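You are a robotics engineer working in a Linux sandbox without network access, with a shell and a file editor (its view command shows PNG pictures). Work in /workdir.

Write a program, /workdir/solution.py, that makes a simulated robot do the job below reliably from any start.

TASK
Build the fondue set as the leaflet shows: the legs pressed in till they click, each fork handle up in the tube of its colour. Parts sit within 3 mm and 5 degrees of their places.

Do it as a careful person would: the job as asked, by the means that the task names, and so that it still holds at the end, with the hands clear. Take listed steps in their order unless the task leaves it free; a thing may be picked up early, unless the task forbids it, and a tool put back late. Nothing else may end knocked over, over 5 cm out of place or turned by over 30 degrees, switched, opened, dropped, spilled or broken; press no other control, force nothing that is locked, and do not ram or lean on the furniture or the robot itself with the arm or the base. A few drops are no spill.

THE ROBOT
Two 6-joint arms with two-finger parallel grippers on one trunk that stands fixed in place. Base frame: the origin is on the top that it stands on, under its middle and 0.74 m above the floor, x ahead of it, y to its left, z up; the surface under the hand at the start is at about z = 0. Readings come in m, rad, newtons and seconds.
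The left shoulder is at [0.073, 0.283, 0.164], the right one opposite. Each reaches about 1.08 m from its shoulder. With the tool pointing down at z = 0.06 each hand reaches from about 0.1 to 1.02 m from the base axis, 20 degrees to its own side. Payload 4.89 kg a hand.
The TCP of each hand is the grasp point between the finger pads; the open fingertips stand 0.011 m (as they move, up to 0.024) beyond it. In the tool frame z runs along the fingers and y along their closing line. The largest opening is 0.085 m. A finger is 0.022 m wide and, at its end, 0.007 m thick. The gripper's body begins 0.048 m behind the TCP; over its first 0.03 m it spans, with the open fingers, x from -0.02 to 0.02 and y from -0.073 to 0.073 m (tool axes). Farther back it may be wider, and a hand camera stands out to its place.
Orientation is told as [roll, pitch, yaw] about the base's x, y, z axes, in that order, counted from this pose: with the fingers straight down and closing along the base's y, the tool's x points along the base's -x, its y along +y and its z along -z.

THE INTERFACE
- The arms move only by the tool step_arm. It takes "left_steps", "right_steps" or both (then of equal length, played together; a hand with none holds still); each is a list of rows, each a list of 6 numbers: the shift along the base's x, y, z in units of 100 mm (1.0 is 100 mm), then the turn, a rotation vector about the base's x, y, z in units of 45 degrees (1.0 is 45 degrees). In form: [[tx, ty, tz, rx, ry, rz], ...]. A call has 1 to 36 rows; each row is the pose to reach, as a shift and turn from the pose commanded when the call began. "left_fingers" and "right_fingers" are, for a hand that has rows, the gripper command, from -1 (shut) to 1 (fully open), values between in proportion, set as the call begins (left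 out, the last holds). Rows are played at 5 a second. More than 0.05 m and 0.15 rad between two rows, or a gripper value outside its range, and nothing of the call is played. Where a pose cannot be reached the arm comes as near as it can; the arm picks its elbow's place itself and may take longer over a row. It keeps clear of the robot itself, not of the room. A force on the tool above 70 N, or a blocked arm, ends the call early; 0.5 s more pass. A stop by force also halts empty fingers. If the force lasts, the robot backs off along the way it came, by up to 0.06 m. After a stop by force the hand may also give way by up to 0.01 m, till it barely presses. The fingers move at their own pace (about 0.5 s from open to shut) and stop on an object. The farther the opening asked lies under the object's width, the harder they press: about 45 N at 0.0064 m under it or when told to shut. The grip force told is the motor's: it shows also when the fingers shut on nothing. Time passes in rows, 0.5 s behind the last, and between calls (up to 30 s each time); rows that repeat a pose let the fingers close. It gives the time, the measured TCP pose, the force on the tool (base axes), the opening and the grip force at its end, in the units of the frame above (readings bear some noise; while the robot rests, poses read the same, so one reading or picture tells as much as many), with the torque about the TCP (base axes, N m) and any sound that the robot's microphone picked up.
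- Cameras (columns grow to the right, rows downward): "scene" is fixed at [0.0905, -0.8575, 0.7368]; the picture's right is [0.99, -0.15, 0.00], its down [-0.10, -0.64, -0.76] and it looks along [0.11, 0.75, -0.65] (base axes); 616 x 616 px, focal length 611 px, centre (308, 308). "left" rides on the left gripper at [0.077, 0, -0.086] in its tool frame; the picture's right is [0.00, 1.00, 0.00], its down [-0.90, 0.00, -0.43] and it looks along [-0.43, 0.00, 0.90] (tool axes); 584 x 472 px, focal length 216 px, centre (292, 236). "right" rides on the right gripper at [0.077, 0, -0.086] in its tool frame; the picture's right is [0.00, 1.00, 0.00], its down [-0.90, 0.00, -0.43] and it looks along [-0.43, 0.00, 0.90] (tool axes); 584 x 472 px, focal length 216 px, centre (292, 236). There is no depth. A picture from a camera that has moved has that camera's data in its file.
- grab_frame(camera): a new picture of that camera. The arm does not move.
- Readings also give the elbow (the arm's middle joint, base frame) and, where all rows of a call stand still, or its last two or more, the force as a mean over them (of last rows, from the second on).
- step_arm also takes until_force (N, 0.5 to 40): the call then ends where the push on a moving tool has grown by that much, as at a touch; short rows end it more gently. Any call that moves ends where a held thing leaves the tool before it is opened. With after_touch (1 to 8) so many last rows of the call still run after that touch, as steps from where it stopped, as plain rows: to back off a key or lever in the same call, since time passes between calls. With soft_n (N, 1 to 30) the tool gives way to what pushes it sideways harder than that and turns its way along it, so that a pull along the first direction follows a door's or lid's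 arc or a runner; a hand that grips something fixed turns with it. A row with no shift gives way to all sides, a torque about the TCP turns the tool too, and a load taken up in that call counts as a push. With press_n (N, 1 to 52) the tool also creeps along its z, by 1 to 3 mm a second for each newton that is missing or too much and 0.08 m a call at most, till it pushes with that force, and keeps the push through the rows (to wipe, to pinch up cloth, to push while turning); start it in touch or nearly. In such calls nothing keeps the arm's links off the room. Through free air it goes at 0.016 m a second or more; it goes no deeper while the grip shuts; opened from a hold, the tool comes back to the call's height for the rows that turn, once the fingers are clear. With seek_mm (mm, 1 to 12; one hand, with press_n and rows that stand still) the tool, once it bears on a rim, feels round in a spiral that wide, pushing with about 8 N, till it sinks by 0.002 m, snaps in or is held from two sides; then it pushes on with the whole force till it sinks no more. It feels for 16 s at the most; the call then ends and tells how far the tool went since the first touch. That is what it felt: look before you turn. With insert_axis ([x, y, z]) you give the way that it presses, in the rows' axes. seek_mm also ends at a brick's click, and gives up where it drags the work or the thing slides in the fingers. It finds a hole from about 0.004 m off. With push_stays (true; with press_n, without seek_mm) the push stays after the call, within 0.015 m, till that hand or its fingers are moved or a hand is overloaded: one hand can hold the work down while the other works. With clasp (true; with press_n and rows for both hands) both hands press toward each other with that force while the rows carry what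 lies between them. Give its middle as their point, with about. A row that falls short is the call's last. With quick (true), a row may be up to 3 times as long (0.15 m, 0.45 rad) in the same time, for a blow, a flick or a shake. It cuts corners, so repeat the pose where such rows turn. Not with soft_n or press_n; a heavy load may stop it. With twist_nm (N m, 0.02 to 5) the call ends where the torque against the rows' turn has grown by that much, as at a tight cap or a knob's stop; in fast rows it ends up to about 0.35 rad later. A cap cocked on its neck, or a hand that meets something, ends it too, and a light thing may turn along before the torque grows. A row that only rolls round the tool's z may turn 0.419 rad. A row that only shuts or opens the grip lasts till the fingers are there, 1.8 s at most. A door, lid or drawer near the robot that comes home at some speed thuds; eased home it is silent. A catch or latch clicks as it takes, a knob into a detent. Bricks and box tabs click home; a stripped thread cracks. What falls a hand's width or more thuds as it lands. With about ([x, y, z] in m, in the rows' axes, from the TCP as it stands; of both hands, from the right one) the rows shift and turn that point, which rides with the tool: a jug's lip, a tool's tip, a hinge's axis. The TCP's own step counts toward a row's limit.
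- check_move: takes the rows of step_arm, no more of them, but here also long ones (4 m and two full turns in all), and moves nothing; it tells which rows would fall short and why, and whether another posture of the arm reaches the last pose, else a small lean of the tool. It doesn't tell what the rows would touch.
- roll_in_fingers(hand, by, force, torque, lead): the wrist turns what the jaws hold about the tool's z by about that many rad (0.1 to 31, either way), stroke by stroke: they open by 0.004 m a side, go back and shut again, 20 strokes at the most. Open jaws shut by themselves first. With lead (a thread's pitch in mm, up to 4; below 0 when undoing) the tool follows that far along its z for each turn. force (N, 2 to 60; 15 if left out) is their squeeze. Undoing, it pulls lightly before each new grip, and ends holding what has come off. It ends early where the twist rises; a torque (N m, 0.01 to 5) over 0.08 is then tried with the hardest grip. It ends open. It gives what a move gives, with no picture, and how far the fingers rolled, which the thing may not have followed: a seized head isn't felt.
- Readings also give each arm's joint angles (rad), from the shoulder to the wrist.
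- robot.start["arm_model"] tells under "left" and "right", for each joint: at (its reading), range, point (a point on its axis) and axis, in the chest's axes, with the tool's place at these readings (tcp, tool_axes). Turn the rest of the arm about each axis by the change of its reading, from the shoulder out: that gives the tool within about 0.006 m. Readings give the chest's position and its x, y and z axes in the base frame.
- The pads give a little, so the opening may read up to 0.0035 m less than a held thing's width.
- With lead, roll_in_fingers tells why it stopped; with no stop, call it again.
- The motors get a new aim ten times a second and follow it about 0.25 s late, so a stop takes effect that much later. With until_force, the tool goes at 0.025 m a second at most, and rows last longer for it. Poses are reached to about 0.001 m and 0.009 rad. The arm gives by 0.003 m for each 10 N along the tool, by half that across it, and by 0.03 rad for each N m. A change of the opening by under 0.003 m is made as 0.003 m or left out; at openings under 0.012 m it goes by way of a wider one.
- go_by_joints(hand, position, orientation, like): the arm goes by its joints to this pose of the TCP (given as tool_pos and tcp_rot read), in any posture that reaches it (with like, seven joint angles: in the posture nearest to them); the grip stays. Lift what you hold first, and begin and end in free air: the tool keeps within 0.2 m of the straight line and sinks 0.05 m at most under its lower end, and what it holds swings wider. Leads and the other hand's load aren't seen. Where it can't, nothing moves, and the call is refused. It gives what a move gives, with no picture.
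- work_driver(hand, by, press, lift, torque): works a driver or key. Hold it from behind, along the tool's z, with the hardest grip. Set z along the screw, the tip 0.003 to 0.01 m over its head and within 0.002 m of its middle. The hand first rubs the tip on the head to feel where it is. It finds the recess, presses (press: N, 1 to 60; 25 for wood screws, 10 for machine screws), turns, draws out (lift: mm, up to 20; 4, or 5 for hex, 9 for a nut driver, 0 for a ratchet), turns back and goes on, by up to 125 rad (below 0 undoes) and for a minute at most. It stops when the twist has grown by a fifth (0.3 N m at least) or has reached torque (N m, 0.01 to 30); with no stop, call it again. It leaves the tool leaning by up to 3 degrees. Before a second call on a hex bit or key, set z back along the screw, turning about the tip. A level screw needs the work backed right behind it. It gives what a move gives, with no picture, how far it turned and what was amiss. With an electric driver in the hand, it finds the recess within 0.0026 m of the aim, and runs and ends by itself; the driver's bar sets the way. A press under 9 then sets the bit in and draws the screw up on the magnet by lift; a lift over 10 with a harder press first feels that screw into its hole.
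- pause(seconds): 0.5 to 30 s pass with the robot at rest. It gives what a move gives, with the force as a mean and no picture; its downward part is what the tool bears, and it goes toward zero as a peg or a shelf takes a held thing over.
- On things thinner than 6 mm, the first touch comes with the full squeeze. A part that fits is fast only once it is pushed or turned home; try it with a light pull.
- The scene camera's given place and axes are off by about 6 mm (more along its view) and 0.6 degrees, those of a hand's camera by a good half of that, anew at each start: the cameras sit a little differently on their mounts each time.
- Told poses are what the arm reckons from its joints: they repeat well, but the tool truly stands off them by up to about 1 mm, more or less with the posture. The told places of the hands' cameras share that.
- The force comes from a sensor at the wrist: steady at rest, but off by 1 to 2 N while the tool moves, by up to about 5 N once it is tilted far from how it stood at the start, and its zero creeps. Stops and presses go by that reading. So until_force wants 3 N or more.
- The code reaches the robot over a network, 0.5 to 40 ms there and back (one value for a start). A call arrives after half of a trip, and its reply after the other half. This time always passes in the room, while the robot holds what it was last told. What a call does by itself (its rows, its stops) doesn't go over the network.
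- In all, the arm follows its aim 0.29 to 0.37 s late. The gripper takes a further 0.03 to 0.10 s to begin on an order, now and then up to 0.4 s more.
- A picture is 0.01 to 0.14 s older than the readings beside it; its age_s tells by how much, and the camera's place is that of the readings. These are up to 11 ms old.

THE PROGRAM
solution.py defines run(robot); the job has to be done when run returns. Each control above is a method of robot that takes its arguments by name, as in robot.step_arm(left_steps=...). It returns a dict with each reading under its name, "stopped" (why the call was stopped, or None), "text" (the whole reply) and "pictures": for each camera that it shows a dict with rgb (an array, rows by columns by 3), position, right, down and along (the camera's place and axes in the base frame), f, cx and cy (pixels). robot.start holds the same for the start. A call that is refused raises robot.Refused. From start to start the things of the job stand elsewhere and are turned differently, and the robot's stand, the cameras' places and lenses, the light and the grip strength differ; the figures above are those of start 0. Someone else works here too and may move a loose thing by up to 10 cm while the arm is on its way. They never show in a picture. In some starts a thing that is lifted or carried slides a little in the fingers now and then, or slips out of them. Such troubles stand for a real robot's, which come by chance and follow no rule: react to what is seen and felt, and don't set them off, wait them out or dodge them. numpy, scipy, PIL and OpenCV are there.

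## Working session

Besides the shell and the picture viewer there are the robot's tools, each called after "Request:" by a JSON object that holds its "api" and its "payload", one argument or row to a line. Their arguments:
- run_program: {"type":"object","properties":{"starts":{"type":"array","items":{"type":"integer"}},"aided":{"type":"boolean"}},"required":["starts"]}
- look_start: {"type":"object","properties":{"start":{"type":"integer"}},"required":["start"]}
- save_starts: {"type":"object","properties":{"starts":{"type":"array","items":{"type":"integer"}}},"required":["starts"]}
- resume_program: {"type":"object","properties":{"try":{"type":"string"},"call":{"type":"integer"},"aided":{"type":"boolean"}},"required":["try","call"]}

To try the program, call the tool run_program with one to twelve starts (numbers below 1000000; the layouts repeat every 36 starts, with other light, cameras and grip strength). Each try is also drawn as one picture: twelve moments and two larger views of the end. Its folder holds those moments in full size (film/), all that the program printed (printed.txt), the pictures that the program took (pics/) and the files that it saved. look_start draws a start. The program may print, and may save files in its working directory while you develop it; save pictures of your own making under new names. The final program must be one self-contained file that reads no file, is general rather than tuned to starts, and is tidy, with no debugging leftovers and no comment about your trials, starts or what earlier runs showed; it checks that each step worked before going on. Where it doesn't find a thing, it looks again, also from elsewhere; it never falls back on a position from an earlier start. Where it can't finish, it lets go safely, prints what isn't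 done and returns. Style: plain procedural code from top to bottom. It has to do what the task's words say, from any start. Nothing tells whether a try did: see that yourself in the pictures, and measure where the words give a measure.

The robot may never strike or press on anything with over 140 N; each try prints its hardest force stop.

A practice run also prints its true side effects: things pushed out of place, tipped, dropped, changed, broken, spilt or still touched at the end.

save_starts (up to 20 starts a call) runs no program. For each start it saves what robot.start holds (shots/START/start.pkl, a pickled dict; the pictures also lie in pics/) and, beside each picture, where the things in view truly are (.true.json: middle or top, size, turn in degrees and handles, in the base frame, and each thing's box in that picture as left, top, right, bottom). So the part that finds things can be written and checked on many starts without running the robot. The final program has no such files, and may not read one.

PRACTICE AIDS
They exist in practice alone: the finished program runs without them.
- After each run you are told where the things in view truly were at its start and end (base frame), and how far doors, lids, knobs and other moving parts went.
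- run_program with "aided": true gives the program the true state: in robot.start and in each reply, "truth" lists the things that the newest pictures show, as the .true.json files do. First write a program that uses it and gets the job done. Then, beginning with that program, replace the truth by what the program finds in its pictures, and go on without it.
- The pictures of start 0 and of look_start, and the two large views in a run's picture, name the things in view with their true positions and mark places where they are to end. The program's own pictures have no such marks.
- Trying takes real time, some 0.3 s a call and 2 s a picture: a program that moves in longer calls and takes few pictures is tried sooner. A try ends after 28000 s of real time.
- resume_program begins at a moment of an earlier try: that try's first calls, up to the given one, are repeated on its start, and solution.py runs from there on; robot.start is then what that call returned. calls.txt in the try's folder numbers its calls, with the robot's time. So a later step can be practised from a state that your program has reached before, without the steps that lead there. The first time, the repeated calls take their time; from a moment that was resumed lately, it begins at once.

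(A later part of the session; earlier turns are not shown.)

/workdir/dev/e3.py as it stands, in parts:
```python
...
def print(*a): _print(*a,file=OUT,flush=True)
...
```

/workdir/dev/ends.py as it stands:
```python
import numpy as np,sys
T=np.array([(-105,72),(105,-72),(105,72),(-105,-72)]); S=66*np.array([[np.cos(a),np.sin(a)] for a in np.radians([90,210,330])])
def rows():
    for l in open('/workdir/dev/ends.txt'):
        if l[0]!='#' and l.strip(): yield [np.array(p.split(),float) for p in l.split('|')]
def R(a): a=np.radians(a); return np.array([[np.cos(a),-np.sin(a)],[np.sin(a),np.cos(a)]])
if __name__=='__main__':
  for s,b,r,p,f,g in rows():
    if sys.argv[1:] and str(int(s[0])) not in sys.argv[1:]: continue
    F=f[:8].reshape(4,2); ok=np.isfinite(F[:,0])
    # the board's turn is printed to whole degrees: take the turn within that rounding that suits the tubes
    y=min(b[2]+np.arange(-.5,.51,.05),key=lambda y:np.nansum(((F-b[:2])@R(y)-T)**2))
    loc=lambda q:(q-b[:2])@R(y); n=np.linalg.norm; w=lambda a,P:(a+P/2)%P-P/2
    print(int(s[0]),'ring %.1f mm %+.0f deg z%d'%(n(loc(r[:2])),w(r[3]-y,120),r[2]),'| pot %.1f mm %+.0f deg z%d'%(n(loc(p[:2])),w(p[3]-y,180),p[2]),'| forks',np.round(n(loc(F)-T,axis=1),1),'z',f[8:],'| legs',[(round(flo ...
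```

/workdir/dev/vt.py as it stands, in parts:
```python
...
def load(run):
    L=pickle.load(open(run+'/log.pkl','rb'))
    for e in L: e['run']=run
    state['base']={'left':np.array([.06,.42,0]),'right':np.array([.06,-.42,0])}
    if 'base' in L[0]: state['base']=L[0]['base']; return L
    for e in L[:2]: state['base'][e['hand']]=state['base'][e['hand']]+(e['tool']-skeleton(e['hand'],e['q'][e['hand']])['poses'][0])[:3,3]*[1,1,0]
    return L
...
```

```bash
cd /workdir && cat >> dev/ends.txt <<'EOF'
505 | 124 -192 93 | 125 -192 109 -147 | 123 -193 137 -86 | 59 -300 191 -84 47 -90 200 -293 109 | 58 -195 65
507 | 365 -33 -9 | 365 -33 109 -129 | 364 -32 137 171 | 272 55 457 -120 479 22 249 -88 109 | 416 -74 65 303 -56 65
509 | 353 154 -84 | 353 154 109 -85 | 354 155 137 -85 | 415 266 291 42 435 56 273 253 109 | 419 160 65 315 208 65
511 | 351 -33 164 | 351 -32 109 -76 | 351 -32 137 164 | 432 -130 270 65 230 -72 472 8 109 | 305 15 65 415 -17 65 333 -96 65
513 | 213 -118 167 | 212 -118 109 47 | 213 -117 137 166 | 298 -211 128 -23 94 -163 332 -71 109 | 165 -72 65
515 | 234 -59 -11 | 234 -60 109 109 | 233 -59 137 -11 | 145 32 323 -150 351 -9 117 -108 109 | 171 -80 65
517 | 256 -51 90 | 256 -51 109 -31 | 257 -51 137 89 | 185 -156 329 54 185 54 329 -156 109 | 190 -51 65
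519 | 377 -154 -77 | 377 -154 109 -77 | 377 -154 137 -77 | 423 -35 330 -273 471 -239 283 -68 109 | 357 -217 65 332 -105 65
521 | 378 -33 170 | 378 -33 109 50 | 379 -34 137 -10 | 470 -122 286 55 263 -86 494 20 109 | 367 -98 65 440 -10 65 328 9 65
523 | 312 -38 -18 | 312 -38 109 -138 | 312 -38 137 162 | 233 63 390 -138 433 -1 190 -74 109 | 247 -52 65
525 | 389 -97 -177 | 389 -96 109 -56 | 390 -96 137 -176 | 498 -163 280 -31 288 -175 490 -18 109 | 330 -67 65
527 | 383 59 -79 | 383 59 109 161 | 384 59 137 -79 | 434 176 331 -58 473 -31 292 148 109 | 361 -4 65 340 109 65
EOF
S="505 507 509 511 513 515 517 519 521 523 525 527"; python3 dev/ends.py $S; OPENBLAS_NUM_THREADS=1 python3 dev/burner.py $S; cmp solution.py runs/046_start527/solution.py && cmp solution.py runs/044_start30/solution.py && echo same
python3 - <<'EOF'
import glob,json,cv2,numpy as np
rows=[]
for d in sorted(glob.glob('/workdir/runs/046_start*')):
    hi=[]
    for j in sorted(glob.glob(d+'/pics/*_[lr]*.json')):
        p=json.load(open(j)); n=int(j.split('/')[-1].split('_')[0])
        if p['position'][2]>.42 and n>20: hi.append(n)
    g=[]
    for n in hi:
        if g and n-g[-1][-1]<=8: g[-1].append(n)
        else: g.append([n])
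    s=d.split('start')[-1]; print(s,[(x[0],x[-1],len(x)) for x in g])
    fs=[(int(f.split('/')[-1].split('_')[0]),f) for f in sorted(glob.glob(d+'/pics/*_[lr]*.png'))]
    for x in g:
        pick=[f for n,f in fs if n<x[0]][-4:]+[f for n,f in fs if n>x[-1]][:4]; ims=[]
        for f in pick:
            im=cv2.resize(cv2.imread(f)[:400,60:524],(200,172),interpolation=cv2.INTER_AREA); cv2.putText(im,f"{s} "+f.split('/')[-1][:5],(2,12),0,.42,(255,0,255),1); ims.append(im)
        while len(ims)<8: ims.append(ims[0]*0)
        rows.append(np.hstack(ims))
h=(len(rows)+1)//2
cv2.imwrite('/tmp/a.jpg',np.vstack(rows[:h]),[1,85]); cv2.imwrite('/tmp/b.jpg',np.vstack(rows[h:]),[1,85])
EOF
```

```text
505 ring 1.0 mm +0 deg z109 | pot 1.4 mm +1 deg z137 | forks [1.8 0.4 0.6 1.1] z [109.] | legs [(0.2, 65)]
507 ring 0.0 mm -0 deg z109 | pot 1.4 mm -0 deg z137 | forks [0.7 0.7 0.9 1.1] z [109.] | legs [(0.6, 65), (0.9, 65)]
509 ring 0.0 mm -0 deg z109 | pot 1.4 mm -0 deg z137 | forks [0.7 0.7 0.5 2.2] z [109.] | legs [(0.4, 65), (0.4, 65)]
511 ring 1.0 mm +0 deg z109 | pot 1.0 mm +0 deg z137 | forks [1.2 0.2 1.3 0.8] z [109.] | legs [(0.5, 65), (0.1, 65), (0.5, 65)]
513 ring 1.0 mm +0 deg z109 | pot 1.0 mm -1 deg z137 | forks [1.4 0.9 0.8 1.2] z [109.] | legs [(0.7, 65)]
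515 ring 1.0 mm +0 deg z109 | pot 1.0 mm +0 deg z137 | forks [0.3 0.3 0.1 0.9] z [109.] | legs [(0.5, 65)]
517 ring 0.0 mm -1 deg z109 | pot 1.0 mm -1 deg z137 | forks [1. 1. 1. 1.] z [109.] | legs [(0.0, 65)]
519 ring 0.0 mm -0 deg z109 | pot 0.0 mm -0 deg z137 | forks [0.4 0.9 0.8 0.2] z [109.] | legs [(0.9, 65), (0.9, 65)]
521 ring 0.0 mm -0 deg z109 | pot 1.4 mm -0 deg z137 | forks [0.7 0.7 0.7 0.7] z [109.] | legs [(0.1, 65), (0.1, 65), (0.9, 65)]
523 ring 0.0 mm -0 deg z109 | pot 0.0 mm -0 deg z137 | forks [1.  0.5 0.9 0.8] z [109.] | legs [(0.5, 65)]
525 ring 1.0 mm +1 deg z109 | pot 1.4 mm +1 deg z137 | forks [0.3 0.3 0.4 1.1] z [109.] | legs [(0.4, 65)]
527 ring 0.0 mm +0 deg z109 | pot 1.0 mm +0 deg z137 | forks [0.4 1.  0.5 0.9] z [109.] | legs [(0.7, 65), (0.1, 65)]
same
505 []
507 []
509 []
511 [(155, 166, 6)]
513 []
515 [(64, 76, 6)]
517 []
519 []
521 []
523 []
525 [(77, 89, 6)]
527 [(23, 23, 1)]
```

View /tmp/f.jpg

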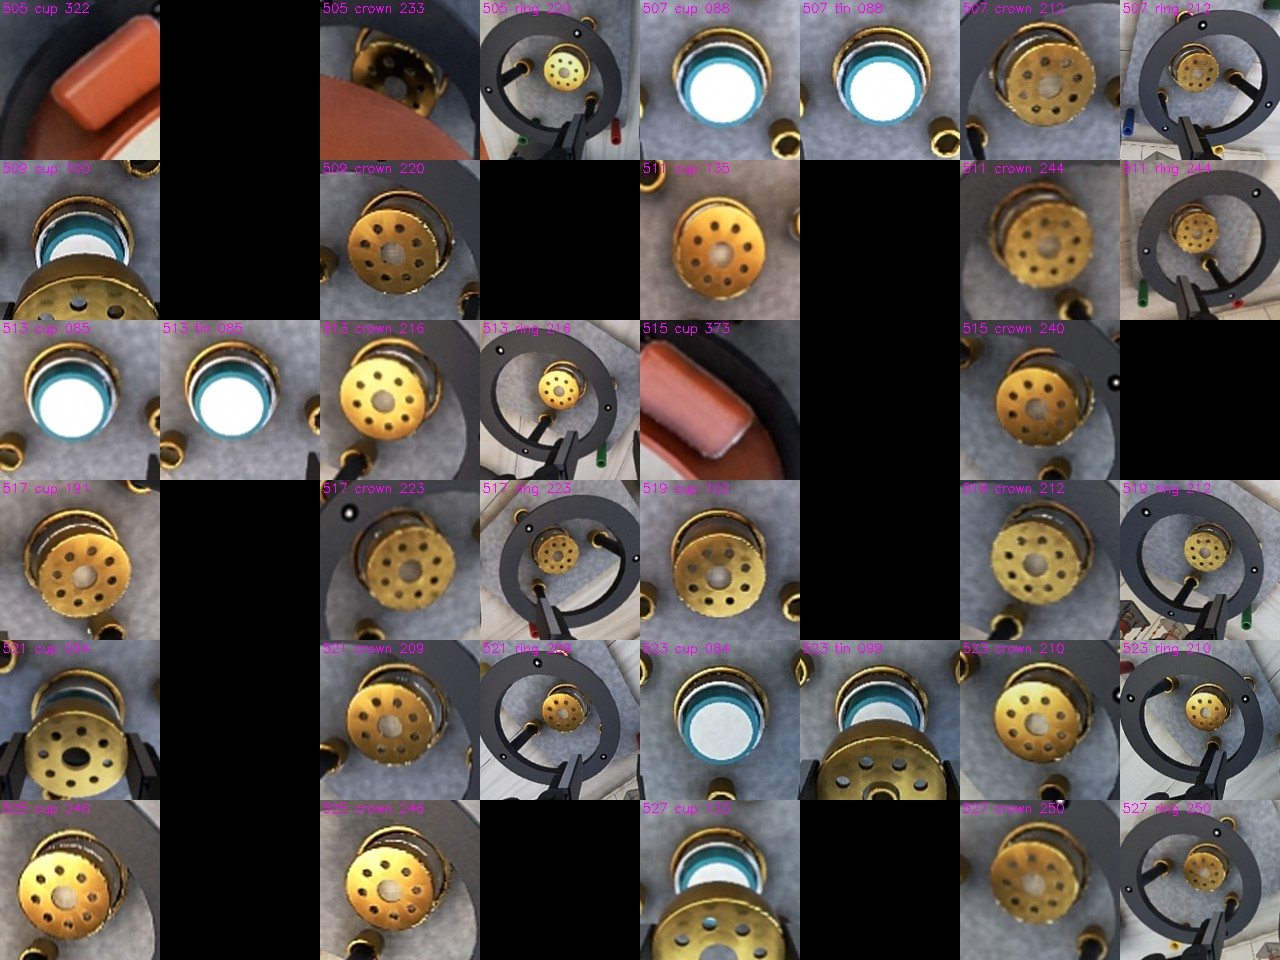

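View /tmp/a.jpg

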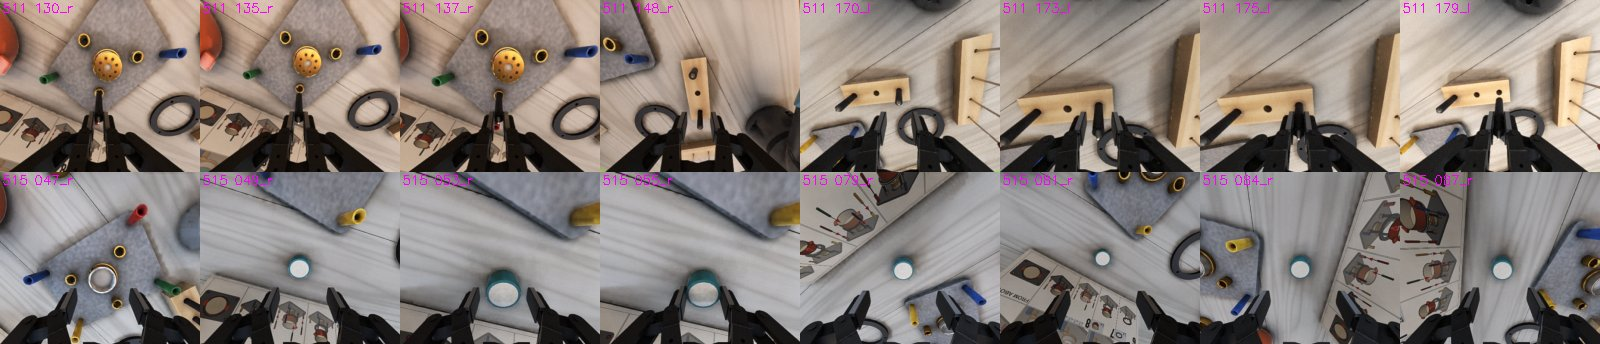

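View /tmp/b.jpg

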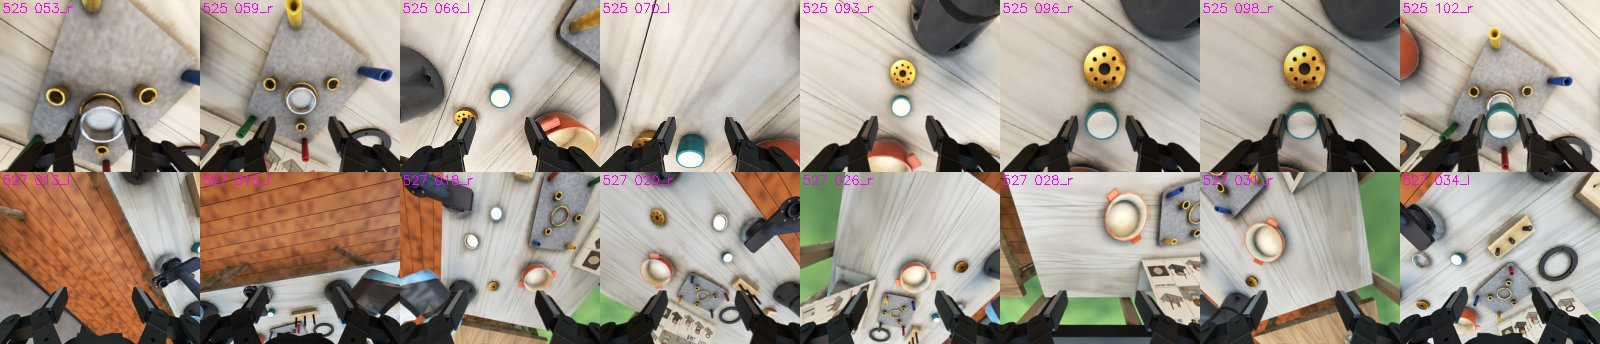

